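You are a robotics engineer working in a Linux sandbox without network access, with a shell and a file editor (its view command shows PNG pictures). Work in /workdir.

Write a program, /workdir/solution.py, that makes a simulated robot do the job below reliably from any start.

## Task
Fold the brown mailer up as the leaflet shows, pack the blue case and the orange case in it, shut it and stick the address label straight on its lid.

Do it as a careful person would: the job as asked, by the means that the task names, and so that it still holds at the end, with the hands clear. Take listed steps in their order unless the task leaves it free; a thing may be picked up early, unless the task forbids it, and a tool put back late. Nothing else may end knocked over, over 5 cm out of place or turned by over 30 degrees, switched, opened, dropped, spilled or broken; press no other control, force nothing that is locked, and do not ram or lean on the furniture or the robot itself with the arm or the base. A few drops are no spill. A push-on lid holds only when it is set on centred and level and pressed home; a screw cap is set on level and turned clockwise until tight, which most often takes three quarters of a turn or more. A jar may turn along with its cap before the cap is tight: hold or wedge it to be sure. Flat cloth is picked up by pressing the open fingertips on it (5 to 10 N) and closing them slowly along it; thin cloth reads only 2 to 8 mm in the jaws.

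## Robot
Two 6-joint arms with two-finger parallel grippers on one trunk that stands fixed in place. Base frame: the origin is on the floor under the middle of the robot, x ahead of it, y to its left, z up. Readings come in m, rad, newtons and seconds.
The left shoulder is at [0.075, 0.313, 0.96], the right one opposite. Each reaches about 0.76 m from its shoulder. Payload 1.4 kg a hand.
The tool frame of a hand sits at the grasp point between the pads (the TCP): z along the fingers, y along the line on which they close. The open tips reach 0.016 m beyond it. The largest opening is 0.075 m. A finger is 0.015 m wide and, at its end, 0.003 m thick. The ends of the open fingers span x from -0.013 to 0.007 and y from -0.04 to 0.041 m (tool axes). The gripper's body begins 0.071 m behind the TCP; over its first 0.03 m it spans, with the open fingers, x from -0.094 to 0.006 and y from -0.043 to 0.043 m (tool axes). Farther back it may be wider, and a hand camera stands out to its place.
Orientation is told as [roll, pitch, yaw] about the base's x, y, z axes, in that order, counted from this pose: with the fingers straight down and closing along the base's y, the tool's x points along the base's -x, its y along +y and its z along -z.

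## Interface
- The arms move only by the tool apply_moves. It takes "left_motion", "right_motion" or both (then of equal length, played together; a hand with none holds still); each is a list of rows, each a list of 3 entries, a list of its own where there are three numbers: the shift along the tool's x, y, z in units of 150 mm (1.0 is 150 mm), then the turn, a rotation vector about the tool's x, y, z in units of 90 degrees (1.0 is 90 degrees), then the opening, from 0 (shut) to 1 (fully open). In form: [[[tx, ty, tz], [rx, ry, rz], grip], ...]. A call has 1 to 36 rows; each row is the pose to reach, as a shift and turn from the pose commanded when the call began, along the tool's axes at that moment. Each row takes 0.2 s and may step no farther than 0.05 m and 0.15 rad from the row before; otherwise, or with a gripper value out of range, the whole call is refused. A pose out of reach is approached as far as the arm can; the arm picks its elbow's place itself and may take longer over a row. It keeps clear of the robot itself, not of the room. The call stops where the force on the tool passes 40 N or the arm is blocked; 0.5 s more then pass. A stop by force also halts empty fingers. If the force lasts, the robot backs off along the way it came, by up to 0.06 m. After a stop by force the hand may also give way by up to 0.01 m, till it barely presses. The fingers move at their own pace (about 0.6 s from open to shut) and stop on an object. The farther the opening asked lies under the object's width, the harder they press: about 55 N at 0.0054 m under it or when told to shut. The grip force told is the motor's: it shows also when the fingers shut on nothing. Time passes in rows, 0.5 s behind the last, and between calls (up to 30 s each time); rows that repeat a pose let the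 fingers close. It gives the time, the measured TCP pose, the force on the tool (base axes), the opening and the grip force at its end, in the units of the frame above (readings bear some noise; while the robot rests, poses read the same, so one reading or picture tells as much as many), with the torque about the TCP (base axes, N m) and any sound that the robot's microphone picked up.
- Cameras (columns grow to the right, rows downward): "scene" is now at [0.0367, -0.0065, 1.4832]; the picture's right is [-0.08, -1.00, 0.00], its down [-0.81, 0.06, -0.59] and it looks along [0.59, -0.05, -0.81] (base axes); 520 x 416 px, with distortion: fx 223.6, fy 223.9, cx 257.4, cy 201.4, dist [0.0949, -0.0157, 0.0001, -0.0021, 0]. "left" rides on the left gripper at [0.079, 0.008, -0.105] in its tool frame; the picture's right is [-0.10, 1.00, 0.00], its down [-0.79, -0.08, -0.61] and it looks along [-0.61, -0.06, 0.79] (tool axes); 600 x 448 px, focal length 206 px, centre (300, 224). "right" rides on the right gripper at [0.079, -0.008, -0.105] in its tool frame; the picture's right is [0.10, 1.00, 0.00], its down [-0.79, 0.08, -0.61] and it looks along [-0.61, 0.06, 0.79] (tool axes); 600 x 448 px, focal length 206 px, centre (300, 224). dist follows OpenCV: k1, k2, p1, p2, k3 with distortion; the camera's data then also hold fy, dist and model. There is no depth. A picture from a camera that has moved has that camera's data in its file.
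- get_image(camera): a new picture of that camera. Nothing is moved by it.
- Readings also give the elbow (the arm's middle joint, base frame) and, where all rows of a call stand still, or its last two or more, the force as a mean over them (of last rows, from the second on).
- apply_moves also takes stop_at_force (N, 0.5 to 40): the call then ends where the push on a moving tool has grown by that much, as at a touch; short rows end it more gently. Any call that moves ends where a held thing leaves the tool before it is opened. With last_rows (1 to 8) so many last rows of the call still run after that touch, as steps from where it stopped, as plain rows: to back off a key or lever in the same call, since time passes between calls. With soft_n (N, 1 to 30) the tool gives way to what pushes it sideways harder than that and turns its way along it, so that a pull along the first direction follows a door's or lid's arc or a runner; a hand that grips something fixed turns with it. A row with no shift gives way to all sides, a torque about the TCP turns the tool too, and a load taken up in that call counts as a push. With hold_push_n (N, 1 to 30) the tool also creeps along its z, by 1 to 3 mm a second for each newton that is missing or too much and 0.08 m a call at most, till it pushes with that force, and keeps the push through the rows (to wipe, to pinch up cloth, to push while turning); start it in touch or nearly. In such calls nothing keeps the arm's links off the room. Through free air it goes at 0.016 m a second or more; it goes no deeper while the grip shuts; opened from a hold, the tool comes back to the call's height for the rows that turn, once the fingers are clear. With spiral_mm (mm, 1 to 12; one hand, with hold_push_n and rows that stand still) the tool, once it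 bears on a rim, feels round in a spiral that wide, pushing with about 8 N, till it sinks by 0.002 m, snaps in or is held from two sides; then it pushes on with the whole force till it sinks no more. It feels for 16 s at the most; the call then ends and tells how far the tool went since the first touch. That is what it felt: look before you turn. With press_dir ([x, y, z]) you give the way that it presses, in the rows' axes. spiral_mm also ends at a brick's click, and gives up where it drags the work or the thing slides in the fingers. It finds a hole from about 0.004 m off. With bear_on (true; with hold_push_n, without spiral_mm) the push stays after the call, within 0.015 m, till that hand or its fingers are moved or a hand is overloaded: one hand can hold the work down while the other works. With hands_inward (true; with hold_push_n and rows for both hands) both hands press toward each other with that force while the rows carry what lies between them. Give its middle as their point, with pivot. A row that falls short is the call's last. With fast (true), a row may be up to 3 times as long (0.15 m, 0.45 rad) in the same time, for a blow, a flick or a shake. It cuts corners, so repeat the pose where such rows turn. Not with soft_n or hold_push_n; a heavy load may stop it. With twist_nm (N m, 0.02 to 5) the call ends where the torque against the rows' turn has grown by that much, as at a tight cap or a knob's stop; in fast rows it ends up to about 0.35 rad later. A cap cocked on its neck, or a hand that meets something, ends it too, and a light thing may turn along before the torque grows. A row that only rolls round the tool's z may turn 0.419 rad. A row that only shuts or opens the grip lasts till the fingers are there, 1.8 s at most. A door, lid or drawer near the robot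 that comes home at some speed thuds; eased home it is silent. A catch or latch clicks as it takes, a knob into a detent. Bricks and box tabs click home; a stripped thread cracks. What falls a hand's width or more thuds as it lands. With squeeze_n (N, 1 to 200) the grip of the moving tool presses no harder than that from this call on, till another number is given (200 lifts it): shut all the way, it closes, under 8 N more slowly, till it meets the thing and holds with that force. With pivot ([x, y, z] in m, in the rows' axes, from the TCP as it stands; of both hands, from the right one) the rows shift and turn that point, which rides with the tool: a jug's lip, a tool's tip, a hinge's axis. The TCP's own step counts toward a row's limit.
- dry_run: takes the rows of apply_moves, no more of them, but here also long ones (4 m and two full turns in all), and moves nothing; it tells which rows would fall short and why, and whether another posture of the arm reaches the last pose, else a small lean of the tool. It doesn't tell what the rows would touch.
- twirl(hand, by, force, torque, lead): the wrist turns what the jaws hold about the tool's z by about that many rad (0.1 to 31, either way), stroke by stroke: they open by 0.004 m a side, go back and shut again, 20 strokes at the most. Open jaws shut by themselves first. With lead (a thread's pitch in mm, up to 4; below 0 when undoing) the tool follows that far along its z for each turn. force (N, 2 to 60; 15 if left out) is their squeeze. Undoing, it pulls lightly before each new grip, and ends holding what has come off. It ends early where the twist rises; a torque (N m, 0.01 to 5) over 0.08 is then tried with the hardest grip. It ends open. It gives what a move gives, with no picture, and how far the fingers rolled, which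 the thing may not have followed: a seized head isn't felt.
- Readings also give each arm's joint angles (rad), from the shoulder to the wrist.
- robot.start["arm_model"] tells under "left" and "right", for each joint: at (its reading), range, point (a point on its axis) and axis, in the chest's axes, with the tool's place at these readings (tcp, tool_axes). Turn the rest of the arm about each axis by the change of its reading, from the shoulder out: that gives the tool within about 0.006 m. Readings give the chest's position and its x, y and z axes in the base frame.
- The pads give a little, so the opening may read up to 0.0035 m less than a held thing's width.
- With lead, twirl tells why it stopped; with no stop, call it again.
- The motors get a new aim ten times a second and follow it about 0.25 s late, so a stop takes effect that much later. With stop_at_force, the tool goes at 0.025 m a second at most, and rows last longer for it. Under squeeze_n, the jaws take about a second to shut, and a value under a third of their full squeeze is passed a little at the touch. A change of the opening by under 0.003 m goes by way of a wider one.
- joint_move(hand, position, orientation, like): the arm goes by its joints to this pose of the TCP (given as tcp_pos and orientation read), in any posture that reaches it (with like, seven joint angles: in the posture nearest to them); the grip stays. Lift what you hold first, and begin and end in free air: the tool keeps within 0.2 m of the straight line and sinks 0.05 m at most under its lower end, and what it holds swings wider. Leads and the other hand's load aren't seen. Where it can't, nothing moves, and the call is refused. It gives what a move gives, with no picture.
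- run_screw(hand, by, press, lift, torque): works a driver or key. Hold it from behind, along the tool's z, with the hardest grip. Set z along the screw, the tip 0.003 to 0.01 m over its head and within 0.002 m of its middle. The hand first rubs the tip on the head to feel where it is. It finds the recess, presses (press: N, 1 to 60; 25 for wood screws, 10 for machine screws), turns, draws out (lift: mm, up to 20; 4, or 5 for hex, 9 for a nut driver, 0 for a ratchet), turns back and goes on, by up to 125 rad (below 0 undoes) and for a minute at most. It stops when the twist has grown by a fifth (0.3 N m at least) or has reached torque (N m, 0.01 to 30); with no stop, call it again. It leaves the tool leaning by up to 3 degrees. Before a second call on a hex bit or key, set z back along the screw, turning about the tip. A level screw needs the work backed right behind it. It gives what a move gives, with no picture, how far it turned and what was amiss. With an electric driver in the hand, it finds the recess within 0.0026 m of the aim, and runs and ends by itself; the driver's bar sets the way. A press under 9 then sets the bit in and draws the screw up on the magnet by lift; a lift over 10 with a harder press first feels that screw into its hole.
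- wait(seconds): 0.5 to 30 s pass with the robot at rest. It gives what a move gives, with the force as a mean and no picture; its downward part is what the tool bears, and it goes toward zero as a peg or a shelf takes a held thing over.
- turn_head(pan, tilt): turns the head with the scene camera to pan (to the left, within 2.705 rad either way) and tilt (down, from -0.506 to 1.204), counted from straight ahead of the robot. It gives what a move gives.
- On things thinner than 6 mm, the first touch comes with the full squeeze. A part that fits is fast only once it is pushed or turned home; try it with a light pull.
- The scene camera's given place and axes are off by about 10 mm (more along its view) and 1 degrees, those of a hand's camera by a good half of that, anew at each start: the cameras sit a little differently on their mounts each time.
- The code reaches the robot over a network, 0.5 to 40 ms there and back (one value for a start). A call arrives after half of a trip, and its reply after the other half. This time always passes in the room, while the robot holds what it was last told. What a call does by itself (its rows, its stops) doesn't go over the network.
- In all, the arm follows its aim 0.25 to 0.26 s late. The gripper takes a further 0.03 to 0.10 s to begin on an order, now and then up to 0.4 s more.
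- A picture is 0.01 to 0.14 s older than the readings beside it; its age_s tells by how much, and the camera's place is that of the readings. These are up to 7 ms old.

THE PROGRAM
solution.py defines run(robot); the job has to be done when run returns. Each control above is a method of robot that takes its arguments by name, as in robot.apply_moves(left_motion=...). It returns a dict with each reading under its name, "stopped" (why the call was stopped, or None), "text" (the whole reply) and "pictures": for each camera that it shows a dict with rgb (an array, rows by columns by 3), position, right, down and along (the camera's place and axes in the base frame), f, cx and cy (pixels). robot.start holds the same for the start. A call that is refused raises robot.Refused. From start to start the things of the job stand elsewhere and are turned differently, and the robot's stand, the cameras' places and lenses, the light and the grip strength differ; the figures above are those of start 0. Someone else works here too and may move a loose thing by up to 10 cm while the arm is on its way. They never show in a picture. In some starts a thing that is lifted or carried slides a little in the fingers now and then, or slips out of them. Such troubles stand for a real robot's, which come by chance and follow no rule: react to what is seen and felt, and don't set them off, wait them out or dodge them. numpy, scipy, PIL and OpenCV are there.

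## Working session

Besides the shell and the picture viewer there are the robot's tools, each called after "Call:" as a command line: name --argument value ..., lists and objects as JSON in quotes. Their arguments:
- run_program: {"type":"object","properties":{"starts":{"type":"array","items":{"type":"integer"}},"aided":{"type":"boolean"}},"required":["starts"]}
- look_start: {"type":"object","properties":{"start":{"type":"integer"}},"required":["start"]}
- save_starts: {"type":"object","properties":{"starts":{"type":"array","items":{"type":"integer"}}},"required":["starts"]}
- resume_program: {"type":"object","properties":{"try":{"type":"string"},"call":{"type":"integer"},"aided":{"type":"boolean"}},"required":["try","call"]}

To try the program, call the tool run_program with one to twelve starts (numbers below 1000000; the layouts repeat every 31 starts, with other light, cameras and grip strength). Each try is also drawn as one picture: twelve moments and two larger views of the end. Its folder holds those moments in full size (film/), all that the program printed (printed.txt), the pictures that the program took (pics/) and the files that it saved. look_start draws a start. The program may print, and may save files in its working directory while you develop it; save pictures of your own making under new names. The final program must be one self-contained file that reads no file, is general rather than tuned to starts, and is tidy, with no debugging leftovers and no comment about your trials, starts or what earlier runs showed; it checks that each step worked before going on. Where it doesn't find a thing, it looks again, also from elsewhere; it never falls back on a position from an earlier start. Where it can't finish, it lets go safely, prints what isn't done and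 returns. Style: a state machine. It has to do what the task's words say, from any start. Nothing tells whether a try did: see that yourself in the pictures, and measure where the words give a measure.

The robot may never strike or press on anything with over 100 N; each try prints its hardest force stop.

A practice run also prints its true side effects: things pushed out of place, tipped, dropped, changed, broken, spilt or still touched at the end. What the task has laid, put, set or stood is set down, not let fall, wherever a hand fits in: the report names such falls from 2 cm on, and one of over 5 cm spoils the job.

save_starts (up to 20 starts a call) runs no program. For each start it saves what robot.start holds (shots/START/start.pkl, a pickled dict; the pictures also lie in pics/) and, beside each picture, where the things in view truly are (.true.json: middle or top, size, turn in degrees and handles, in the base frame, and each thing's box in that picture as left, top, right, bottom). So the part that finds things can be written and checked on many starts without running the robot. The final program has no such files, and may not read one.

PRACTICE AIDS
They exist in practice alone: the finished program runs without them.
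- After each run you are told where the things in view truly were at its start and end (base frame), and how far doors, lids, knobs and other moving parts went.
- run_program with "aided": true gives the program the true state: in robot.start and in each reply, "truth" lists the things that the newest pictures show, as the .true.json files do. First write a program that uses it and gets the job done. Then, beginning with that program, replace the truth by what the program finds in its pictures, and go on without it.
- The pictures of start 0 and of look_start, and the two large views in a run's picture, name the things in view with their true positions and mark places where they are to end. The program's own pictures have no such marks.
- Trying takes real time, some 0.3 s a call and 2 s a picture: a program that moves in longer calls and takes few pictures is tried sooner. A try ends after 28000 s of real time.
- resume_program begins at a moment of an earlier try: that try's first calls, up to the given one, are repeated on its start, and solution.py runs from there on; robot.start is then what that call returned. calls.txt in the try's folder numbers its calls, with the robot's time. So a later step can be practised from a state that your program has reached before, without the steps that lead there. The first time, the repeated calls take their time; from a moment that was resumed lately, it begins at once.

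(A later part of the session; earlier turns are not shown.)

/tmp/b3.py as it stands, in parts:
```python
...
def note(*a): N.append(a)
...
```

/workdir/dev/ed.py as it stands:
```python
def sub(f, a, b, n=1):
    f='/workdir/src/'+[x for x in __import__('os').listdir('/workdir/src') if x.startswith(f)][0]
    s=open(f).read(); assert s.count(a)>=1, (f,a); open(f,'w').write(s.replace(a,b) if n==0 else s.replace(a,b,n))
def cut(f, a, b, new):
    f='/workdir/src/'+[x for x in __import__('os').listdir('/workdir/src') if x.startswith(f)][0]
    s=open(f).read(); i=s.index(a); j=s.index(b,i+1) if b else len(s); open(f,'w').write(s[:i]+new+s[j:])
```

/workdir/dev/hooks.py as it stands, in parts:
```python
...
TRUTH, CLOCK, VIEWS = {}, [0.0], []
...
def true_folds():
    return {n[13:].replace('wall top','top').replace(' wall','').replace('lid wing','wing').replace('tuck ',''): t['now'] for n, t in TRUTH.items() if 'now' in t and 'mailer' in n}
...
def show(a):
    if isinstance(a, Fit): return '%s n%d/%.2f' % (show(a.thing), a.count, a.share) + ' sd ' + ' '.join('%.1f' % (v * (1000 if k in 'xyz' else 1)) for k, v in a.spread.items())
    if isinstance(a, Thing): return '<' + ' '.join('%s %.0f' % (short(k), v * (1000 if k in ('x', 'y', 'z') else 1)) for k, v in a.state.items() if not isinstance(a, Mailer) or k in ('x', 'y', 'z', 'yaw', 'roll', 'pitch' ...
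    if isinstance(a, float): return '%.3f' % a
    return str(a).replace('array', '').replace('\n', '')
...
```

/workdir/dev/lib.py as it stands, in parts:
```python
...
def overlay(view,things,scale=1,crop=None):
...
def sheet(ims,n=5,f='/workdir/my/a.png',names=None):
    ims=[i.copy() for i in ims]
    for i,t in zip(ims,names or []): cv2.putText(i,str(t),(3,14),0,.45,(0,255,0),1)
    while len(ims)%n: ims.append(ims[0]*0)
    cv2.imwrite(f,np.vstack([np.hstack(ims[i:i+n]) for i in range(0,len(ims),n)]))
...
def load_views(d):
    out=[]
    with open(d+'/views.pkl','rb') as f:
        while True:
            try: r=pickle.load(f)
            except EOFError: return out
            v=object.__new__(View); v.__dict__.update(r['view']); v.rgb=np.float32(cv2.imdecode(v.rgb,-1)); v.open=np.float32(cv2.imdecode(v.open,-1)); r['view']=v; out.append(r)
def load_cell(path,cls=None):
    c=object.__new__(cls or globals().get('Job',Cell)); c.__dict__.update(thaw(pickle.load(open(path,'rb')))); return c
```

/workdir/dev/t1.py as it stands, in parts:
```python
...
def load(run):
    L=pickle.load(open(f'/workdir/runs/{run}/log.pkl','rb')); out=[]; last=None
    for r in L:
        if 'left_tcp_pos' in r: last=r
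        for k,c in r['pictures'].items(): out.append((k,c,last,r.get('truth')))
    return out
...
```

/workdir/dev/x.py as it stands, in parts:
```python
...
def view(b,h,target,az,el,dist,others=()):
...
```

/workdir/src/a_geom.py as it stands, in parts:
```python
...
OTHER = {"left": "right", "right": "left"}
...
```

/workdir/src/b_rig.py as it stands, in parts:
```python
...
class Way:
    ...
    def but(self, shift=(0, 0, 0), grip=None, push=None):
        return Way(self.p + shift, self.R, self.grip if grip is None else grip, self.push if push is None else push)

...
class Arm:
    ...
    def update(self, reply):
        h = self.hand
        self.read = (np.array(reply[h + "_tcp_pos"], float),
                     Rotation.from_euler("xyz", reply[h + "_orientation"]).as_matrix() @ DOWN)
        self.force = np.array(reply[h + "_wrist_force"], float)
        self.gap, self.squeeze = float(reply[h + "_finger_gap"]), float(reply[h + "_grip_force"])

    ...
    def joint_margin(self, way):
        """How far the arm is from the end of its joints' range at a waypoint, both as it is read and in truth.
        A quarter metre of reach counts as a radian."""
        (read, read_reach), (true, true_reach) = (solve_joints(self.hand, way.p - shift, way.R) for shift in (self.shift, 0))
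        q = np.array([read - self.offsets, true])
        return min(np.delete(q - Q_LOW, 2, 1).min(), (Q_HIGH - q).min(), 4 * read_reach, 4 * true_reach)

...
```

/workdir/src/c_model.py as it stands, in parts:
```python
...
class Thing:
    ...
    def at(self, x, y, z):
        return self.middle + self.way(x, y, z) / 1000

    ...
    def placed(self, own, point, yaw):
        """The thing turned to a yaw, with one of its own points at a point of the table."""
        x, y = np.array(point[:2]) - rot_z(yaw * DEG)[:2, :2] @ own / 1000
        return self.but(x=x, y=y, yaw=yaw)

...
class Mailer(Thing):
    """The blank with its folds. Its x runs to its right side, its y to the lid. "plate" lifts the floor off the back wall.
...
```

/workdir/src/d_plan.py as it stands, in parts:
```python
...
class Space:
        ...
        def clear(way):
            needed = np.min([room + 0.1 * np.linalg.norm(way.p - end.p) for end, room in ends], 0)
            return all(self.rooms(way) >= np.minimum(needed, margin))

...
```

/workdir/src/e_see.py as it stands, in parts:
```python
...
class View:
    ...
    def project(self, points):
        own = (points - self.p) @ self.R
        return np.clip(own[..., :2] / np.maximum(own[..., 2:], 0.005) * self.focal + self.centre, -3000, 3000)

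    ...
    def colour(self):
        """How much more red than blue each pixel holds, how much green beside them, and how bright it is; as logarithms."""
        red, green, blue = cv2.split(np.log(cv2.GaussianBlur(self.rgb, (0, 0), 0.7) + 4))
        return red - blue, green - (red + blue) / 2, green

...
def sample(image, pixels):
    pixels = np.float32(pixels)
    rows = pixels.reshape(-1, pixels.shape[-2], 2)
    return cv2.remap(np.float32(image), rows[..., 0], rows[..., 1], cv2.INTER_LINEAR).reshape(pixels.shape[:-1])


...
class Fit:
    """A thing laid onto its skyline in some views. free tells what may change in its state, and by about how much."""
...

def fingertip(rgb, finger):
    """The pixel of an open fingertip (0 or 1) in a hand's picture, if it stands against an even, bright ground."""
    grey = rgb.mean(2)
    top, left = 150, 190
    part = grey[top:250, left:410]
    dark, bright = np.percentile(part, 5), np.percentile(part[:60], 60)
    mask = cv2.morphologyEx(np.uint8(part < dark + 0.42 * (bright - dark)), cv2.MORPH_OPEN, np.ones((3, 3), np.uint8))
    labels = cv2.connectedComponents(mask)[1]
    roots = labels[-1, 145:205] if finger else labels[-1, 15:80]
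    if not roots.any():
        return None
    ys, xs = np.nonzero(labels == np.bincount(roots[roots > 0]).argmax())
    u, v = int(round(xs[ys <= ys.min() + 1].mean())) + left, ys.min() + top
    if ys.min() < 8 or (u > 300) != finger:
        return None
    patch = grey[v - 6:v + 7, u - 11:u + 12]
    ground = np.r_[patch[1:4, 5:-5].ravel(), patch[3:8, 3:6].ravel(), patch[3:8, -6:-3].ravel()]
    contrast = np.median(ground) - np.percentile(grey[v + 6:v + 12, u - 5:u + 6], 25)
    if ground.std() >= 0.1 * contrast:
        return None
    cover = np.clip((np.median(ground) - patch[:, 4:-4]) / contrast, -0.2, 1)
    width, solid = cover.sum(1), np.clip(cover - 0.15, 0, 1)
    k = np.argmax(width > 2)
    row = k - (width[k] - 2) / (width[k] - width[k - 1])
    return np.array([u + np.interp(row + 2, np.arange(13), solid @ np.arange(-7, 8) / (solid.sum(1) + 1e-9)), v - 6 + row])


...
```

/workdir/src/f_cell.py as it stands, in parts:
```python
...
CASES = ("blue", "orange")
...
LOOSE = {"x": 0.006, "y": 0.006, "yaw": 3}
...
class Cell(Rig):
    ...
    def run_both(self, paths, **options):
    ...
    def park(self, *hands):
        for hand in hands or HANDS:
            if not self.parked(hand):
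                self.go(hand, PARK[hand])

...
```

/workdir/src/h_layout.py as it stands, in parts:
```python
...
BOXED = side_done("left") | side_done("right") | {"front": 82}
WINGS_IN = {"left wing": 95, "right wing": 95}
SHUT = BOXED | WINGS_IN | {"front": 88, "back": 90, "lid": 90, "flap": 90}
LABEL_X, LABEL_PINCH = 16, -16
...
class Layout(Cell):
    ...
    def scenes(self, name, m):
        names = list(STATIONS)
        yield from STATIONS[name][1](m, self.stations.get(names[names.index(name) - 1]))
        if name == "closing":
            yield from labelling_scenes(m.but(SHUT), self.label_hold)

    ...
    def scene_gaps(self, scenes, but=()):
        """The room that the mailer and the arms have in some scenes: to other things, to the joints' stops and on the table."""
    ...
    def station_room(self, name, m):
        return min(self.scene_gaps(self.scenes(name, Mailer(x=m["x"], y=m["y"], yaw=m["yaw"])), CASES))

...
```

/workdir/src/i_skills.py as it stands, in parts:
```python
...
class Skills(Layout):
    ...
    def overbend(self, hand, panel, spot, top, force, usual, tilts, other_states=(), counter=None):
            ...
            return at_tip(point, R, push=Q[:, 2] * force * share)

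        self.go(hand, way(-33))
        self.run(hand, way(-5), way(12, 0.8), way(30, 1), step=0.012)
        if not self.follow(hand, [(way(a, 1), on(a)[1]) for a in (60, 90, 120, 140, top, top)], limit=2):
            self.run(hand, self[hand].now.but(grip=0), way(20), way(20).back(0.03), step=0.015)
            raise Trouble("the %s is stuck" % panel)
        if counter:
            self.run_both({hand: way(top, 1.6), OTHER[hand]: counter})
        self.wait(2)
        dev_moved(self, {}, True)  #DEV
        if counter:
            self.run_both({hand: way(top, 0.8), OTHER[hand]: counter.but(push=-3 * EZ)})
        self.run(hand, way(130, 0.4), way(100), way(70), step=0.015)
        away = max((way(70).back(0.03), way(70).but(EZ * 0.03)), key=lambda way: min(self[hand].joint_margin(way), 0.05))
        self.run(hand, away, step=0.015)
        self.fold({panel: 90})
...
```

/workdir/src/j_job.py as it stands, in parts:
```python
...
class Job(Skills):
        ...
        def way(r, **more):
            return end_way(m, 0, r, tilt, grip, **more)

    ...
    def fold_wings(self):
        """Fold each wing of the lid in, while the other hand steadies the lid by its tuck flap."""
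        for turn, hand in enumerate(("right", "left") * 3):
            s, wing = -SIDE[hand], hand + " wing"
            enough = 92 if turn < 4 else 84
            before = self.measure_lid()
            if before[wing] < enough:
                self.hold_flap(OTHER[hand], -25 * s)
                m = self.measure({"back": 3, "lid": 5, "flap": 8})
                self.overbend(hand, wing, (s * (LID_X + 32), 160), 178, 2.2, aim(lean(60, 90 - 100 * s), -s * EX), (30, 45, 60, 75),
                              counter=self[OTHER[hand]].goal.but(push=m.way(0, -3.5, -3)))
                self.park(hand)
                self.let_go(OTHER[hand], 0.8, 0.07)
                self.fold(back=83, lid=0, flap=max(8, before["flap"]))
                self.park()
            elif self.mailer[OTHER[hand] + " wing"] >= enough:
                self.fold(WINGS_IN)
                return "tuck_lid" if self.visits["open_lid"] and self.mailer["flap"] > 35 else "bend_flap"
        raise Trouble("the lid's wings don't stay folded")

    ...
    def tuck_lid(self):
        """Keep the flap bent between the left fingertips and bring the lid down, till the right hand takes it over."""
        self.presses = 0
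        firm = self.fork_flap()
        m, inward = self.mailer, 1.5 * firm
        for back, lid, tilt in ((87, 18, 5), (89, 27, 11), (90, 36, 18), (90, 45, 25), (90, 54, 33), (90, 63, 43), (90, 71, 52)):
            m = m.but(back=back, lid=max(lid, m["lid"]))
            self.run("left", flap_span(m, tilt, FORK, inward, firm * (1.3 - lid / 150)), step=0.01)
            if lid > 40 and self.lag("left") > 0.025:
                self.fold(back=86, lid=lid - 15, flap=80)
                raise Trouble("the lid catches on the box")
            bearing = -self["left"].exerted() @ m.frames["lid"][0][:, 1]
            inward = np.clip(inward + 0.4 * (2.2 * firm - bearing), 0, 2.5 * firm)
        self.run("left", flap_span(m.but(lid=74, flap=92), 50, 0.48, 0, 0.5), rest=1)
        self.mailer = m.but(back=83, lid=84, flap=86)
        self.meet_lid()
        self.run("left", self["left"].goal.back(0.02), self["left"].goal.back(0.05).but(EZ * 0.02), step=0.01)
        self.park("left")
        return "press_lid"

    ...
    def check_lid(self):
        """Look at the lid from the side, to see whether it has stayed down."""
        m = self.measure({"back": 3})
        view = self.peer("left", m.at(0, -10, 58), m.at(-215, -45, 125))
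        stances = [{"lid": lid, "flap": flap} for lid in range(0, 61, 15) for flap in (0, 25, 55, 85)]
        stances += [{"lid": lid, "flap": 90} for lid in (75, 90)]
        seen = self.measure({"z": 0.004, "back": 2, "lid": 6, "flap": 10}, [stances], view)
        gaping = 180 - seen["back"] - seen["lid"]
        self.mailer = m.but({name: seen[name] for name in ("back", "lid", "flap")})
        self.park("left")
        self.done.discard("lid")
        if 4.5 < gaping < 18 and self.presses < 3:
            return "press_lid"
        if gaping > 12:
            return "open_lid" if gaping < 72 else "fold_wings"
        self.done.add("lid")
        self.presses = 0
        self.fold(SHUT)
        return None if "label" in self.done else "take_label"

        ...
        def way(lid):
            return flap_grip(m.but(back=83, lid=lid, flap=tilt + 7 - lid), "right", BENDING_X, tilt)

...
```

```bash
cd /workdir && cat dev/hooks.py | head -120; cat src/c_model.py | sed -n 60,180p
```

```text
# ---- development hooks
import pickle, time, os, traceback
np.set_printoptions(precision=1, suppress=True, linewidth=250)
LOG = open('log.txt', 'a')
TRUTH, CLOCK, VIEWS = {}, [0.0], []
def true_state(name):
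    t = TRUTH.get(name)
    return t and dict(x=t['centre'][0], y=t['centre'][1], yaw=t['yaw'])
def true_folds():
    return {n[13:].replace('wall top','top').replace(' wall','').replace('lid wing','wing').replace('tuck ',''): t['now'] for n, t in TRUTH.items() if 'now' in t and 'mailer' in n}
short = lambda n: ''.join(w[0] for w in n.split()) if ' ' in n else n
def show(a):
    if isinstance(a, Fit): return '%s n%d/%.2f' % (show(a.thing), a.count, a.share) + ' sd ' + ' '.join('%.1f' % (v * (1000 if k in 'xyz' else 1)) for k, v in a.spread.items())
    if isinstance(a, Thing): return '<' + ' '.join('%s %.0f' % (short(k), v * (1000 if k in ('x', 'y', 'z') else 1)) for k, v in a.state.items() if not isinstance(a, Mailer) or k in ('x', 'y', 'z', 'yaw', 'roll', 'pitch', 'plate', 'front', 'back', 'lid', 'flap')) + '>'
    if isinstance(a, float): return '%.3f' % a
    return str(a).replace('array', '').replace('\n', '')
def note(*a): print('%4.0f' % CLOCK[0], *map(show, a), file=LOG, flush=True)
def dev_truth(reply):
    if 'truth' in reply: TRUTH.update({t['name']: t for t in reply['truth']})
SEEN = {}
def dev_folds(force=False):
    out = []
    for k, v in sorted(true_folds().items()):
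        if abs(v - SEEN.get(k, 0)) > (1.5 if k == 'back' else 2.5) or (force and abs(v) > 3): SEEN[k] = v; out.append('%s %.0f' % (short(k), v))
    return ' '.join(out)
def dev_off(m):
    t = TRUTH.get('brown mailer')
    if not t or not m: return ''
    R, c = m.frames['floor']; d = (np.array(t['centre']) - (c + R[:, 2] * .0012)) @ rot_z(m['yaw'] * DEG) * 1000
    return 'm %.0f %.0f %.0f' % tuple(d) + (' %.0fd' % wrap(t['yaw'] - m['yaw'], 360) if t['tilt'] < 60 else '') + (' t%d' % t['tilt'] if t['tilt'] else '')
LAST = {}
def dev_reply(rig, reply):
    CLOCK[0] = reply.get('time', CLOCK[0]); dev_truth(reply); LAST['n'] = LAST.get('n', 0) + 1
    for l in reply['text'].split('\n'):
        if l and (':' not in l or any(k in l for k in ('reach', 'sound', 'heard', 'click', 'stop'))) and 'so far' not in l: note('   >>', l[:200])
def dev_moved(rig, paths, ok):
    names = [f.name for f in traceback.extract_stack() if f.name not in ('run', 'run_both', 'move', 'dev_moved', 'work', '<module>', '<lambda>')]
    m = getattr(rig, 'mailer', None); folds = dev_folds()
    if m and rig.bench:
        for h in paths:
            near = {k: round(v * 1000) for k, v in Space(rig[h], rig.obstacles()).gaps(rig[h].now).items() if v < 0.004 and k in rig.obstacles() and not (k in CASES and 'case' in ' '.join(names))}
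            if near and not (names[-1] in ('take_label', 'shut') and h == 'right' and 'take_label' in names): note('  NEAR', names[-1], h, near)
    if not m or ('go' in names and not folds and ok) or 'calibrate' in names: return
    o = ['  .' + names[-1][:10]]
    for h in paths:
        a = rig[h]; Z = rot_z(m['yaw'] * DEG); w = paths[h][-1]
        o.append('%s(%.0f %.0f %.0f) lag(%.0f %.0f %.0f) g%.1f' % (h[0], *((a.tip() - m.middle * [1, 1, 0] - EZ * TABLE) @ Z * 1000), *((a.tip() - w.tip) @ Z * 1000), a.gap * 1000))
    note(*o, folds, '|', dev_off(m))
def dev_fit(cell, fit, free, views=()):
    if views: dev_save('fit_%d' % views[0].number, dict(state=fit.thing.state, views=[v.number for v in views], free=free, start=cell.mailer.state))
    T = true_folds(); m = fit.thing
    note('  fit n%d/%.2f' % (fit.count, fit.share), dev_off(m), *['%s %.0f(%s)' % (short(k), m[k] * (1000 if k in 'xyz' else 1), '%.0f' % T[k] if k in T else '') for k in free or {} if k not in ('x', 'y', 'yaw')])
STOP = []
class Halt(Exception): pass
CALLS = [0]
class Counted:
    def __init__(s, robot): s._r = robot
    def __getattr__(s, name):
        f = getattr(s._r, name)
        if name in ('start', 'Refused'): return f
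        def call(**k):
            CALLS[0] += 1; r = f(**k); CLOCK[0] = r.get('time', CLOCK[0]); return r
        return call
def dev_state(cell, state):
    note('STATE', state, '#%d' % CALLS[0], 'at', cell.mailer, dev_folds(True), 'cpu %.0f' % time.process_time())
    dev_save('at_%s' % state + ('-%d' % CALLS[0]) * os.path.exists('at_%s.pkl' % state), freeze(cell.__dict__) | {'_time': CLOCK[0], '_call': CALLS[0]})
    if state in STOP: raise Halt()
def dev_run(robot, stop=(), state=None, before=None, pkl=None):
    import glob
    STOP.extend(stop); dev_truth(robot.start); robot = Counted(robot); t = robot.start.get('time', 0)
    if t > 0:
        for path in [pkl] if pkl else sorted(glob.glob('/workdir/runs/*/at_*.pkl'), key=os.path.getmtime, reverse=True):
            d = pickle.load(open(path, 'rb'))
            if pkl or abs(d['_time'] - t) < 0.16 and (not state or 'at_%s' % state in path): break
        else: note('NO STATE FOR', t); return
        job = object.__new__(Job); job.__dict__.update(getattr(Job, 'dev_defaults', {})); job.__dict__.update(thaw(d)); job.robot, job.reply = robot, robot.start; job.visits = Counter(job.visits)
        state = state or os.path.basename(path)[3:-4].split('-')[0]; CALLS[0] = d.get('_call', 0); CLOCK[0] = t; note('resumed', path)
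        if pkl:
            job.take(robot.start)
            for a in job.arms.values(): a.resync(a.gap / OPENING); a.holds = 0.0
    else: job = Job(robot)
    try:
        if before: state = before(job) or state
        job.work(*[state] * bool(state)); note('DONE', dev_folds(True))
    except Halt: note('HALT')
    except Exception as e: note('FAIL', repr(e)[:150], [(f.name, f.lineno) for f in traceback.extract_tb(e.__traceback__)][2:], dev_folds(True))
    return job
def dev_side(tag):
    T = true_folds(); a, b, c = (T.get('left ' + k, 0) for k in ('outer', 'top', 'inner'))
    note('  side', tag, '%.1f %.1f %.1f' % (a, b, c), 'end %.1f' % (55.2 * np.sin(a * DEG) + 6.5 * np.sin((a + b) * DEG) + 53.3 * np.sin((a + b + c) * DEG)))
def dev_view(cell, camera, view, reply):
    dev_truth(reply)
    if 'truth' in reply or True:
        v = dict(view.__dict__); v['rgb'] = cv2.imencode('.png', np.uint8(np.clip(view.rgb + .5, 0, 255)))[1]; v['open'] = cv2.imencode('.png', np.uint8(view.open))[1]
        n = len(VIEWS); VIEWS.append(camera); view.number = n
        with open('views.pkl', 'ab') as f: pickle.dump(dict(n=n, t=CLOCK[0], camera=camera, view=v, belief=cell.mailer and cell.mailer.state, truth=dict(TRUTH)), f)
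def dev_save(name, data): pickle.dump(data, open(name + '.pkl', 'wb'))
def freeze(o):
    if isinstance(o, Thing): return ('thing', type(o).__name__, o.state)
    if isinstance(o, (Way, Arm, Bench)): return ('object', type(o).__name__, freeze(o.__dict__))
    if isinstance(o, dict): return {k: freeze(v) for k, v in o.items() if k not in ('robot', 'reply')}
    if isinstance(o, list): return [freeze(v) for v in o]
    return o
def thaw(o):
    if isinstance(o, tuple) and o and isinstance(o[0], str) and o[0] == 'thing': return globals()[o[1]](**o[2])
    if isinstance(o, tuple) and o and isinstance(o[0], str) and o[0] == 'object':
        x = object.__new__(globals()[o[1]]); x.__dict__.update(thaw(o[2])); return x
    if isinstance(o, dict): return {k: thaw(v) for k, v in o.items()}
    if isinstance(o, list): return [thaw(v) for v in o]
    return o
def dev_keep(cell, name):
    dev_save(name, freeze(cell.__dict__)); note('kept', name, cell.reply['time'])
def compare(cell, tag=''):
    o = [tag]
    for name, t in (('brown mailer', cell.mailer), ('blue case', cell.cases.get('blue')), ('orange case', cell.cases.get('orange')), ('address label', cell.label)):
        s = true_state(name)
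        if s and t: o.append('%s %.0f %.0f %.1f' % (name[:4], (t['x'] - s['x']) * 1e3, (t['y'] - s['y']) * 1e3, wrap(t['yaw'] - s['yaw'], 180)))
    note('belief-truth', *o)
        return self.R @ np.array([x, y, z], float)

    def own(self, point):
        return (point - self.middle) @ self.R * 1000

    def placed(self, own, point, yaw):
        """The thing turned to a yaw, with one of its own points at a point of the table."""
        x, y = np.array(point[:2]) - rot_z(yaw * DEG)[:2, :2] @ own / 1000
        return self.but(x=x, y=y, yaw=yaw)

    def toward(self, other, t):
        return self.but(x=self["x"] + (other["x"] - self["x"]) * t, y=self["y"] + (other["y"] - self["y"]) * t,
                        yaw=self["yaw"] + wrap(other["yaw"] - self["yaw"], 360) * t)


class Block(Thing):
    """A box that stands on its middle point."""
    SIZE = np.zeros(3)

    def slabs(self):
        """The plates that it is made of: their axes, origin, outline in their middle plane and thickness."""
        corners = np.array([(1, -1, 1), (1, 1, 1), (-1, 1, 1), (-1, -1, 1)]) * self.SIZE / 2
        return [(self.R, self.middle, corners, self.SIZE[2])]

    def distance(self, points):
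        own = (points - self.middle) @ self.R
        out = np.c_[abs(own[:, :2]) - self.SIZE[:2] / 2, own[:, 2] - self.SIZE[2]]
        return np.linalg.norm(np.maximum(out, 0), axis=1) + np.minimum(out.max(1), 0)


class Case(Block):
    SIZE = np.array([0.044, 0.078, 0.017])


class Feeder(Block):
    SIZE = np.array([0.12, 0.118, 0.075])


class Label(Block):
    SIZE = np.array([0.05, 0.07, 0.0004])


class Mailer(Thing):
    """The blank with its folds. Its x runs to its right side, its y to the lid. "plate" lifts the floor off the back wall.
    With "propped", its height is such that its lowest corner touches the table."""

    def __init__(self, **state):
        super().__init__(**state)
        if self["propped"]:
            self.middle[2] += TABLE + CARD / 2 - min((outline @ R[2] + t[2]).min() for R, t, outline, _ in self.slabs())
            del self.frames

    @cached_property
    def frames(self):
        """For each panel the turn and shift that take it from the flat blank to its place in the room."""
        frames = {None: (self.R, self.middle)}
        for name, (parent, point, axis, _) in PANELS.items():
            R, t = frames[parent]
            angle = self[name] + (self["plate"] if name in ("floor", "back") else 0)
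            turn = rot(axis * angle * DEG)
            frames[name] = R @ turn, t + R @ (point - turn @ point)
        del frames[None]
        return frames

    def slabs(self):
        return [(R, t, PANELS[name][3], CARD) for name, (R, t) in self.frames.items()]

    def on(self, panel, x, y, z=1.5):
        """Where a point of the flat blank is now, and the axes of its panel."""
        R, t = self.frames[panel]
        return R @ [x, y, z] / 1000 + t, R


def polygon_distance(points, outline):
    """Distance of plane points from a polygon, below zero inside it."""
    a, d = outline[None, :, :2], (np.roll(outline, -1, 0) - outline)[None, :, :2]
    w = points[:, None, :2] - a
    t = np.clip(np.sum(w * d, 2) / np.sum(d * d, 2), 0, 1)
    distance = np.linalg.norm(w - t[..., None] * d, axis=2).min(1)
    crossing = ((w[..., 1] < 0) != (w[..., 1] < d[..., 1])) & (w[..., 0] < w[..., 1] * d[..., 0] / (d[..., 1] + 1e-12))
    return np.where(crossing.sum(1) % 2, -distance, distance)


def clearing(way, mailer, panel):
    """How far beside a panel the fingers pass through its plane; below zero if they pierce it."""
    R, t = mailer.frames[panel]
    tip, back = (way.tip - t) @ R, -way.R[:, 2] @ R
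    length = (CARD / 2 - tip[2]) / (back[2] + 1e-9)
    return polygon_distance((tip + back * length)[None], PANELS[panel][3])[0] if 0 < length < 0.08 else 1.0


def finger_balls():
    """Balls (x, y, z, radius) that fill one finger, with its pad in the plane y = 0."""
    balls = []
    for z, flare in ((14.5, -7), (11, -11), (6, -16), (0, -21), (-8, -28), (-18, -37), (-30, -49), (-44, -66), (-60, -90)):
        r = min(1.5 + 0.13 * (14.5 - z), 11)
        balls += [(x, r, z, r) for x in np.linspace(flare + r, 6 - r, 2 + int((6 - flare) / (2 * r + 2)))]
    return np.array(balls + [(x, 11, -78, 13) for x in np.linspace(-81, -7, 4)]) / 1000


FINGER_BALLS = finger_balls()
HAND_BALLS = np.array([(x, y, -86, 16) for x in (-78, -55, -32, -10) for y in (-28, -9, 9, 28)]
                      + [(-44, 0, z, 31) for z in (-112, -135, -160, -185)]
                      + [(x, 0, -105, 12) for x in (0, 20, 40, 60)] + [(82, 0, -115, 27)]) / 1000
CAMERA_BALL = 2 * len(FINGER_BALLS) + len(HAND_BALLS) - 1


def arm_balls(hand, way):
    """Balls that fill an arm at a waypoint."""
    finger = FINGER_BALLS + [0, way.grip * OPENING / 2, 0, 0]
    balls = np.vstack([finger, finger * [1, -1, 1, 1], HAND_BALLS])
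    balls[:, :3] = balls[:, :3] @ way.R.T + way.p
    points, axes = chain(hand, joints_for(hand, way.p, way.R))[2:]
    outward = SIDE[hand] * axes[4]
    links = [(*(points[4] + outward * d), 0.033) for d in (0.04, 0.065)] + [(*(points[3] + points[4]) / 2 + outward * 0.035, 0.036)]
    links += [(*(points[3] + (points[2] - points[3]) * t), 0.042 + 0.015 * t) for t in np.linspace(0, 1, 8)]
    return np.vstack([balls, links])


def gap_between(a, b):
    return (np.linalg.norm(a[:, None, :3] - b[None, :, :3], axis=2) - a[:, 3:] - b[:, 3]).min()
```

```bash
cd /workdir && cat > dev/t11.py <<'E'
exec(open('/workdir/dev/lib.py').read())
ims=[];names=[]
for s in (58,60,41):
    d='/workdir/runs/119_start%d'%s
    V=load_views(d)
    for r in V:
        if r['camera']=='left' and r['t']>740:
            f=d+'/fit_%d.pkl'%r['n']
            if not os.path.exists(f): continue
            F=pickle.load(open(f,'rb'))
            if not F['free'] or 'lid' not in F['free']: continue
            m=Mailer(**F['state']); TRUTH.clear(); TRUTH.update(r['truth']); T=true_folds()
            ims.append(overlay(r['view'],[(m,(0,255,0))],3,(600,420))); names.append('%d t%.0f lid %.0f (%.0f)'%(s,r['t'],m['lid'],T['lid']))
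print(names)
sheet(ims[:6],3,names=names)
E
python dev/t11.py
```

```text
['58 t798 lid 90 (86)', '58 t889 lid 78 (83)', '58 t926 lid 90 (78)', '60 t812 lid 87 (91)', '60 t906 lid 87 (91)', '41 t774 lid 87 (91)', '41 t865 lid 88 (91)']
```

View /workdir/my/a.png

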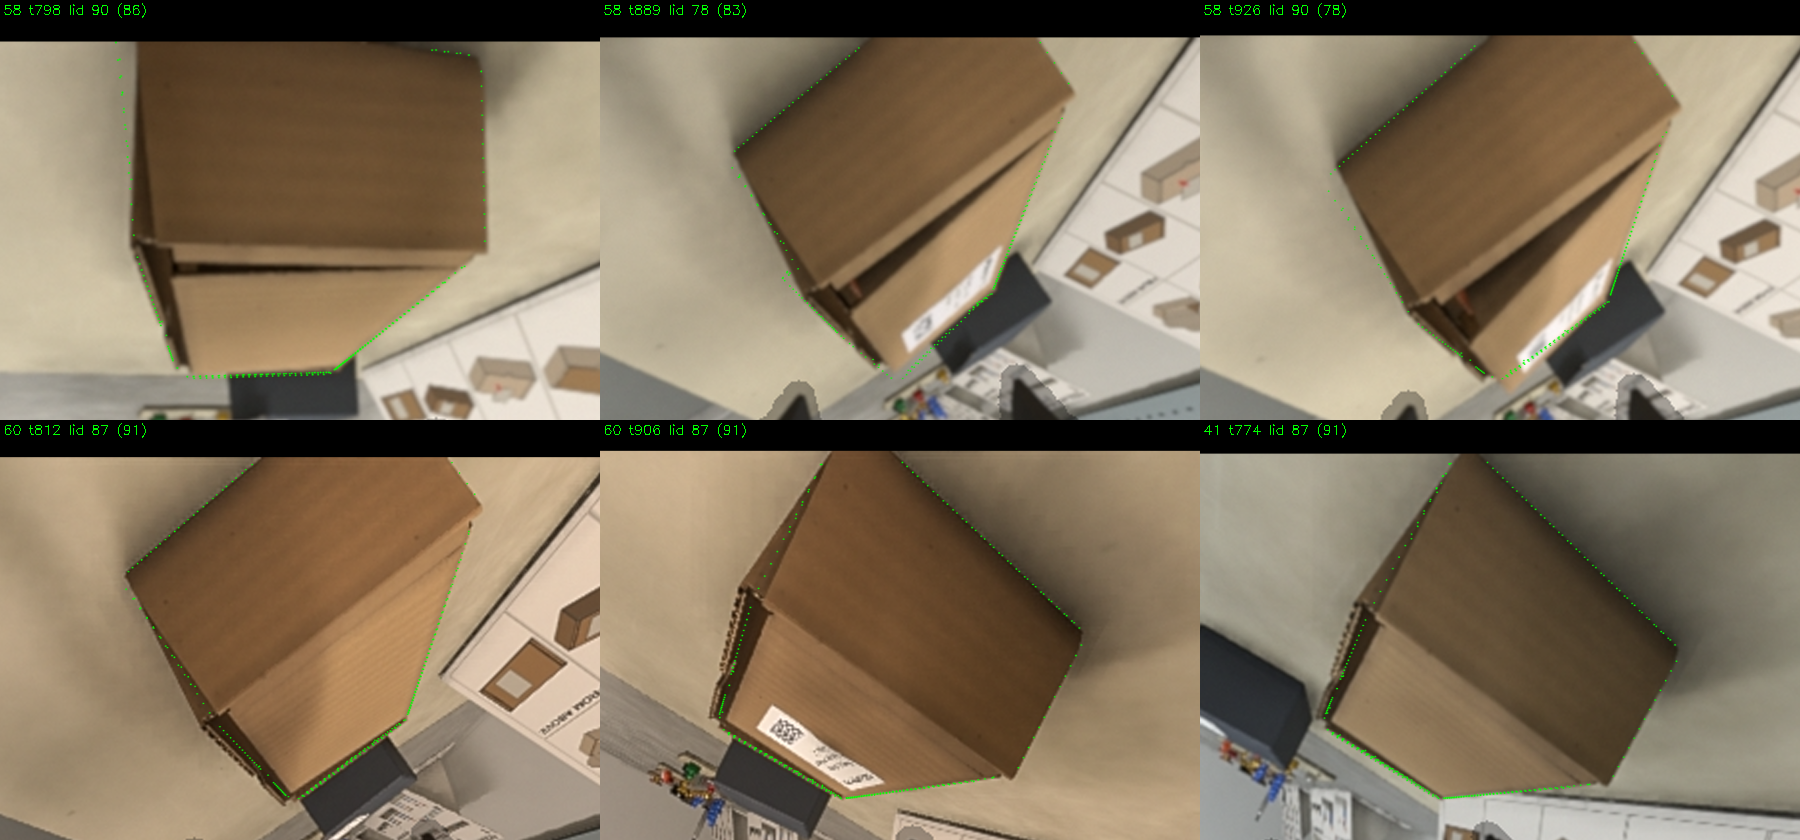

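```bash
cd /workdir && cat > dev/t11.py <<'E'
exec(open('/workdir/dev/lib.py').read())
def slit(view,m,k):
    heights=np.arange(25,78,0.5)
    light=sample(view.colour[2],view.project(np.array([[m.at(-85,y,z) for z in heights] for y in range(-30,11,5)])))
    wall=np.median(light[:,heights<45],axis=1,keepdims=True)
    return np.median((light<wall-k).sum(1))*0.5, np.median((light-wall).min(1))
for d in sorted(glob.glob('/workdir/runs/11[2-9]_start*')):
    if not os.path.exists(d+'/views.pkl'): continue
    fs=[pickle.load(open(f,'rb')) for f in glob.glob(d+'/fit_*.pkl')]
    fs={F['views'][0]:F for F in fs if F['free'] and 'z' in F['free'] and 'lid' in F['free']}
    if not fs: continue
    for r in load_views(d):
        if r['n'] in fs and r['camera']=='left':
            F=fs[r['n']]
            m=Mailer(**F['state']); TRUTH.clear(); TRUTH.update(r['truth']); T=true_folds()
            if not T or T['lid']<55: continue
            s=Mailer(**F['start']).but(SHUT,front=82)
            f=Fit(s,[r['view']],LOOSE|{'z':0.004,'back':2,'lid':6,'flap':10})
            print(d[-12:],'t%.0f lid %.0f new %.0f %.2f (%.0f)'%(r['t'],m['back']+m['lid'],f.thing['back']+f.thing['lid'],f.share,T['lid']+T['back']),*['%.1f'%slit(r['view'],m,k)[0] for k in (0.2,0.3,0.4)],'%.2f'%slit(r['view'],m,0)[1])
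E
python dev/t11.py
```

```text
/112_start34 t763 lid 179 new 179 1.00 (182) 0.0 0.0 0.0 -0.05
/112_start34 t855 lid 179 new 182 1.00 (183) 0.0 0.0 0.0 -0.05
/112_start35 t717 lid 161 new 181 0.70 (161) 10.5 8.5 6.0 -0.77
/112_start38 t689 lid 179 new 179 0.99 (183) 0.0 0.0 0.0 -0.05
/112_start38 t776 lid 181 new 181 1.00 (183) 0.0 0.0 0.0 -0.05
/112_start40 t746 lid 179 new 178 0.96 (182) 0.0 0.0 0.0 -0.05
/112_start40 t832 lid 182 new 181 0.98 (183) 0.0 0.0 0.0 -0.05
/112_start43 t715 lid 179 new 179 0.99 (183) 0.0 0.0 0.0 -0.05
/112_start43 t807 lid 183 new 181 1.00 (183) 0.0 0.0 0.0 -0.06
/112_start45 t834 lid 180 new 182 0.99 (183) 0.0 0.0 0.0 -0.05
/112_start45 t928 lid 179 new 179 0.99 (183) 0.0 0.0 0.0 -0.06
/112_start46 t722 lid 164 new 181 0.64 (164) 14.0 9.5 7.5 -0.92
/112_start46 t758 lid 166 new 181 0.63 (165) 12.5 9.0 6.5 -0.80
/112_start46 t794 lid 166 new 181 0.65 (165) 13.0 10.0 8.0 -0.88
/112_start47 t731 lid 179 new 179 0.99 (183) 0.0 0.0 0.0 -0.06
/112_start47 t817 lid 181 new 182 1.00 (183) 0.0 0.0 0.0 -0.05
/112_start49 t700 lid 179 new 179 0.87 (181) 0.0 0.0 0.0 -0.05
/112_start49 t787 lid 179 new 179 0.96 (183) 0.0 0.0 0.0 -0.05
/112_start51 t762 lid 162 new 181 0.75 (163) 12.5 11.0 8.5 -1.01
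/112_start51 t954 lid 164 new 181 0.71 (166) 12.0 10.0 7.0 -0.84
/112_start51 t989 lid 162 new 182 0.73 (164) 12.5 11.0 8.5 -1.05
/112_start51 t1217 lid 164 new 182 0.73 (166) 12.0 10.5 7.5 -0.95
/112_start51 t1250 lid 164 new 181 0.73 (165) 11.5 10.0 8.0 -0.96
/112_start51 t1283 lid 165 new 182 0.77 (166) 11.5 9.5 7.5 -1.02
/112_start52 t724 lid 179 new 179 0.97 (182) 0.0 0.0 0.0 -0.05
/112_start52 t811 lid 179 new 181 1.00 (183) 0.0 0.0 0.0 -0.05
/112_start56 t852 lid 179 new 182 1.00 (183) 0.0 0.0 0.0 -0.05
/112_start56 t937 lid 179 new 178 0.99 (183) 0.0 0.0 0.0 -0.04
/113_start35 t716 lid 163 new 181 0.70 (164) 10.0 8.0 5.5 -0.65
/113_start35 t753 lid 164 new 181 0.70 (165) 10.5 7.5 6.0 -0.63
/113_start35 t789 lid 163 new 181 0.69 (163) 10.5 8.0 6.0 -0.61
/117_start35 t716 lid 179 new 181 0.97 (183) 0.0 0.0 0.0 -0.05
/118_start35 t717 lid 160 new 181 0.68 (160) 11.5 8.5 4.0 -0.62
/118_start35 t907 lid 163 new 181 0.71 (163) 13.5 8.5 6.5 -0.75
/118_start35 t944 lid 162 new 181 0.73 (163) 11.0 8.0 5.5 -0.74
/118_start35 t980 lid 163 new 181 0.71 (163) 11.5 8.0 6.0 -0.75
/118_start35 t1166 lid 167 new 181 0.75 (168) 10.5 10.5 7.5 -1.05
/118_start35 t1200 lid 171 new 182 0.79 (172) 7.0 6.0 6.0 -1.10
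/118_start35 t1233 lid 172 new 182 0.80 (173) 6.0 5.5 5.0 -1.00
/119_start35 t798 lid 179 new 181 0.97 (183) 0.0 0.0 0.0 -0.05
/119_start35 t889 lid 179 new 179 0.98 (183) 0.0 0.0 0.0 -0.05
/119_start39 t814 lid 179 new 179 1.00 (183) 0.0 0.0 0.0 -0.09
/119_start39 t902 lid 179 new 181 1.00 (183) 0.0 0.0 0.0 -0.09
/119_start41 t774 lid 179 new 182 0.99 (183) 0.0 0.0 0.0 -0.05
/119_start41 t865 lid 179 new 179 0.87 (183) 0.0 0.0 0.0 -0.05
/119_start44 t788 lid 179 new 182 1.00 (183) 0.0 0.0 0.0 -0.05
/119_start44 t875 lid 179 new 182 0.99 (183) 0.0 0.0 0.0 -0.05
/119_start46 t690 lid 179 new 179 0.95 (183) 0.0 0.0 0.0 -0.06
/119_start46 t777 lid 180 new 181 0.93 (183) 0.0 0.0 0.0 -0.04
/119_start48 t829 lid 183 new 179 0.98 (183) 0.0 0.0 0.0 -0.05
/119_start48 t920 lid 182 new 181 0.99 (183) 0.0 0.0 0.0 -0.04
/119_start50 t827 lid 180 new 182 1.00 (183) 0.0 0.0 0.0 -0.04
/119_start50 t922 lid 179 new 182 1.00 (183) 0.0 0.0 0.0 -0.05
/119_start51 t748 lid 179 new 181 0.98 (183) 0.0 0.0 0.0 -0.06
/119_start51 t834 lid 179 new 179 0.99 (183) 0.0 0.0 0.0 -0.06
/119_start54 t750 lid 179 new 179 0.98 (183) 0.0 0.0 0.0 -0.05
/119_start54 t836 lid 179 new 182 1.00 (183) 0.0 0.0 0.0 -0.06
/119_start58 t798 lid 183 new 184 0.85 (178) 1.5 1.5 1.5 -0.97
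/119_start58 t889 lid 171 new 181 0.58 (174) 4.5 4.5 4.0 -0.82
/119_start58 t926 lid 183 new 181 0.56 (169) 9.5 9.0 8.5 -0.94
/119_start60 t812 lid 179 new 181 0.98 (183) 0.0 0.0 0.0 -0.04
/119_start60 t906 lid 179 new 181 0.99 (183) 0.0 0.0 0.0 -0.05
```

```bash
cd /workdir && cat > dev/t12.py <<'E'
exec(open('/workdir/dev/lib.py').read())
for d in sorted(glob.glob('/workdir/runs/11[29]_start*')):
    o=[d[-11:]]
    for st in ('pack','tuck_lid','take_label'):
        if not os.path.exists(d+'/at_%s.pkl'%st): continue
        c=load_cell(d+'/at_%s.pkl'%st); m=c.mailer
        M=Mailer(x=m['x'],y=m['y'],yaw=m['yaw'])
        jm=[min(c[h].joint_margin(w) for h,w in ways.items()) for _,ways in c.scenes('closing',M)]
        o.append('%s x%.0f y%.0f %.0f room %.1f jm %.2f@%d'%(st[:4],m['x']*1e3,m['y']*1e3,m['yaw'],c.station_room('closing',m)*1000,min(jm),np.argmin(jm)))
    print(*o,sep=' | ')
E
python dev/t12.py; grep -n "station closing" runs/119_start59/log.txt
```

```text
112_start34 | pack x470 y60 -78 room 14.9 jm 0.08@7 | tuck x487 y65 -79 room 6.8 jm 0.02@7 | take x492 y60 -81 room -10.0 jm -0.03@7
112_start35 | pack x440 y60 -71 room 17.3 jm 0.13@5 | tuck x458 y76 -75 room 13.9 jm 0.07@5
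112_start38 | pack x455 y60 -78 room 18.2 jm 0.13@7 | tuck x469 y67 -79 room 15.2 jm 0.08@7 | take x478 y63 -79 room 11.7 jm 0.04@7
112_start40 | pack x455 y85 -78 room 18.3 jm 0.12@5 | tuck x469 y92 -81 room 12.5 jm 0.05@7 | take x474 y88 -86 room -5.2 jm -0.01@7
112_start43 | pack x455 y60 -78 room 18.2 jm 0.13@7 | tuck x474 y69 -81 room 11.9 jm 0.05@7 | take x483 y60 -84 room -8.0 jm -0.02@7
112_start45 | pack x455 y60 -78 room 18.2 jm 0.13@7 | tuck x479 y71 -80 room 11.2 jm 0.04@7 | take x493 y64 -82 room -14.5 jm -0.04@7
112_start46 | pack x455 y60 -78 room 18.2 jm 0.12@7 | tuck x468 y65 -77 room 12.8 jm 0.09@7 | take x466 y61 -79 room 14.5 jm 0.08@7
112_start47 | pack x455 y85 -78 room 15.9 jm 0.09@7 | tuck x474 y86 -78 room 10.3 jm 0.03@7 | take x482 y81 -81 room -12.0 jm -0.03@7
112_start49 | pack x455 y60 -78 room 18.3 jm 0.12@7 | tuck x468 y68 -81 room 12.8 jm 0.06@7 | take x471 y67 -82 room 10.6 jm 0.03@7
112_start51 | pack x455 y60 -78 room 19.1 jm 0.13@7 | tuck x471 y69 -78 room 14.7 jm 0.08@7
112_start52 | pack x455 y60 -78 room 18.2 jm 0.13@7 | tuck x475 y68 -80 room 12.1 jm 0.05@7 | take x483 y60 -83 room -3.7 jm -0.01@7
112_start56 | pack x440 y60 -78 room 20.4 jm 0.19@7 | tuck x461 y68 -79 room 17.2 jm 0.11@7 | take x479 y61 -81 room 10.5 jm 0.03@7
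119_start35 | pack x440 y60 -71 room 17.3 jm 0.12@5 | tuck x448 y77 -75 room 11.9 jm 0.05@12 | take x444 y76 -76 room 7.0 jm 0.02@12
119_start39 | pack x440 y60 -71 room 17.3 jm 0.14@12 | tuck x466 y72 -72 room 13.0 jm 0.06@5 | take x468 y74 -72 room 11.9 jm 0.05@5
119_start41 | pack x470 y60 -78 room 14.9 jm 0.08@7 | tuck x485 y65 -79 room 9.8 jm 0.02@7 | take x484 y64 -80 room 8.2 jm 0.02@7
119_start44 | pack x455 y85 -78 room 17.7 jm 0.11@7 | tuck x490 y89 -81 room -13.9 jm -0.03@7 | take x490 y86 -83 room -23.7 jm -0.06@7
119_start46 | pack x455 y60 -78 room 18.2 jm 0.12@7 | tuck x478 y70 -80 room 10.7 jm 0.03@7 | take x480 y68 -81 room 5.4 jm 0.01@7
119_start48 | pack x470 y60 -78 room 14.9 jm 0.08@7 | tuck x493 y68 -80 room -6.5 jm -0.02@7 | take x487 y63 -84 room -11.8 jm -0.03@7
119_start50 | pack x455 y60 -78 room 18.2 jm 0.13@7 | tuck x474 y67 -80 room 12.9 jm 0.06@7 | take x475 y68 -80 room 12.4 jm 0.05@7
119_start51 | pack x455 y60 -78 room 19.1 jm 0.13@7 | tuck x474 y70 -78 room 13.6 jm 0.07@7 | take x470 y69 -81 room 13.3 jm 0.06@7
119_start54 | pack x455 y60 -78 room 19.3 jm 0.13@7 | tuck x472 y70 -79 room 14.2 jm 0.07@7 | take x474 y70 -79 room 13.5 jm 0.06@7
119_start58 | pack x455 y85 -78 room 18.1 jm 0.12@7 | tuck x476 y82 -76 room 11.5 jm 0.04@5 | take x472 y85 -75 room 11.3 jm 0.04@5
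119_start59 | pack x455 y10 -64 room 16.1 jm 0.09@3 | tuck x500 y12 -72 room -24.9 jm -0.06@7
119_start60 | pack x455 y60 -78 room 18.8 jm 0.13@7 | tuck x471 y61 -79 room 13.5 jm 0.06@7 | take x475 y62 -79 room 12.5 jm 0.05@7
19: 116 station closing <x 455 y 10 yaw -64> room 16
283: 550 station closing <x 455 y 10 yaw -64> room 16
```

```bash
cd /workdir && cat > dev/t12.py <<'E'
exec(open('/workdir/dev/lib.py').read())
for s in (35,44,48,59):
    c=load_cell('/workdir/runs/119_start%d/at_pack.pkl'%s); m0=c.mailer
    print(s, show(c.stations['closing']), c.label_hold)
    for d in (-45,-30,-15,0,15,30):
        m=m0.placed((0,-d),m0.middle,m0['yaw'])
        M=Mailer(x=m['x'],y=m['y'],yaw=m['yaw'])
        print('%4d'%d,*['%3.0f'%(1000*min(c.scene_gaps([sc],CASES))) for sc in c.scenes('closing',M)])
E
python dev/t12.py
```

```text
35 <x 440 y 60 yaw -71> (-10, -1)
 -45  73  66  42  34  41  33  17  40  24  66  48  45 -51 -19  15
 -30  70  63  37  29  37  28  21  36  22  64  46  41 -51 -22  17
 -15  67  60  33  25  32  23  25  33  24  61  43  37 -13 -14  19
   0  64  56  28  20  27  19  29  29  28  58  41  33  17  21  20
  15  61  53  23  15  23  14  33  25  23  55  38  29  15  25  22
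  30  58  49  18   9  18   5  37  21  18  52  36  25  19  26  23
44 <x 455 y 85 yaw -78> (0, 1)
 -45  67  60  45  35  42  32  23  30  31  67  52  37 -57 -17  42
 -30  64  56  40  30  38  27  27  26  40  64  49  32 -57 -18  55
 -15  60  52  36  26  33  23  31  22  35  61  46  28 -23   6  55
   0  56  48  31  21  29  18  34  18  30  57  43  23  20  28  60
  15  53  44  26  17  24  14  38  13  25  53  39  19  18  31  56
  30  49  40  22  12  20   5  42   5  20  49  36  14  26  40  53
48 <x 470 y 60 yaw -78> (0, -1)
 -45  64  56  43  34  42  32  19  27  41  62  45  32 -11 -16  17
 -30  60  52  39  30  37  27  23  23  39  58  42  28   5  21  19
 -15  57  48  34  25  32  23  27  19  34  55  39  24   2  23  20
   0  53  44  30  20  28  18  30  15  29  51  36  20  18  24  21
  15  49  40  25  16  23  13  34  11  24  48  33  15  23  26  23
  30  46  36  20  11  19   3  38  -7  19  44  30  11  24  27  24
59 <x 455 y 10 yaw -64> (0, -1)
 -45  59  52  33  30  37  32  16  31  30  44  24  31 -19 -11  42
 -30  57  50  30  26  33  27  20  28  33  42  23  28 -19  23  43
 -15  55  47  26  21  28  22  24  25  28  40  21  25 -16  30  43
   0  52  45  21  16  24  17  28  22  23  38  20  22  21  38  43
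  15  50  42  17  11  19  13  32  18  18  36  18  19  34  39  44
  30  47  39  12  -7  14  -1  37  15  14  34  16  15  40  40  44
```

```bash
cd /workdir && rm -rf src_bak_0130 && cp -r src src_bak_0130 && cat dev/ed.py && python - <<'E'
exec(open('/workdir/dev/ed.py').read())
sub('h','SHUT = BOXED | WINGS_IN | {"front": 88, "back": 90, "lid": 90, "flap": 90}','SHUT = BOXED | WINGS_IN | {"back": 91, "lid": 90, "flap": 90}')
# seam
sub('e','''def fingertip(rgb, finger):''','''def slit_width(view, box):
    """How wide a dark slit (mm) a view from the left shows between a box's side and its lid."""
    heights = np.arange(25, 78, 0.5)
    points = np.array([[box.at(-85, y, z) for z in heights] for y in range(-30, 11, 5)])
    light = sample(view.colour[2], view.project(points))
    wall = np.median(light[:, heights < 45], axis=1, keepdims=True)
    return 0.5 * np.median(np.sum(light < wall - 0.38, axis=1))


def fingertip(rgb, finger):''')
cut('j','''        gaping = 180 - seen["back"] - seen["lid"]''','''        self.done.add("lid")''','''        gaping = max(180 - seen["back"] - seen["lid"], 1.5 * slit_width(view, seen))
        note("gaping %.1f slit %.1f" % (gaping, slit_width(view, seen)))  #DEV
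        self.mailer = m.but(back=seen["back"], lid=180 - seen["back"] - gaping, flap=seen["flap"])
        self.park("left")
        self.done.discard("lid")
        if gaping > 6 or slit_width(view, seen) > 0.7:
            return "press_lid" if gaping < 18 and self.presses < 2 else "open_lid" if gaping < 72 else "fold_wings"
''')
sub('j','0, 2.5 * firm)','-1, 2.5 * firm)')
sub('j','enough = 92 if turn < 4 else 84','enough = 91 if turn < 4 else 75')
sub('j','''push=m.way(0, -3.5, -3)))''','''push=m.way(0, -4.5, -4)))''')
sub('i','''self.run_both({hand: way(top, 1.6), OTHER[hand]: counter})''','''self.run_both({hand: way(top, 2.5), OTHER[hand]: counter}, ramp=1.2)''')
E
sed -n '/def check_lid/,/def open_lid/p' src/j_job.py
```

```text
def sub(f, a, b, n=1):
    f='/workdir/src/'+[x for x in __import__('os').listdir('/workdir/src') if x.startswith(f)][0]
    s=open(f).read(); assert s.count(a)>=1, (f,a); open(f,'w').write(s.replace(a,b) if n==0 else s.replace(a,b,n))
def cut(f, a, b, new):
    f='/workdir/src/'+[x for x in __import__('os').listdir('/workdir/src') if x.startswith(f)][0]
    s=open(f).read(); i=s.index(a); j=s.index(b,i+1) if b else len(s); open(f,'w').write(s[:i]+new+s[j:])
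    def check_lid(self):
        """Look at the lid from the side, to see whether it has stayed down."""
        m = self.measure({"back": 3})
        view = self.peer("left", m.at(0, -10, 58), m.at(-215, -45, 125))
        stances = [{"lid": lid, "flap": flap} for lid in range(0, 61, 15) for flap in (0, 25, 55, 85)]
        stances += [{"lid": lid, "flap": 90} for lid in (75, 90)]
        seen = self.measure({"z": 0.004, "back": 2, "lid": 6, "flap": 10}, [stances], view)
        gaping = max(180 - seen["back"] - seen["lid"], 1.5 * slit_width(view, seen))
        note("gaping %.1f slit %.1f" % (gaping, slit_width(view, seen)))  #DEV
        self.mailer = m.but(back=seen["back"], lid=180 - seen["back"] - gaping, flap=seen["flap"])
        self.park("left")
        self.done.discard("lid")
        if gaping > 6 or slit_width(view, seen) > 0.7:
            return "press_lid" if gaping < 18 and self.presses < 2 else "open_lid" if gaping < 72 else "fold_wings"
        self.done.add("lid")
        self.presses = 0
        self.fold(SHUT)
        return None if "label" in self.done else "take_label"

    def open_lid(self):
```

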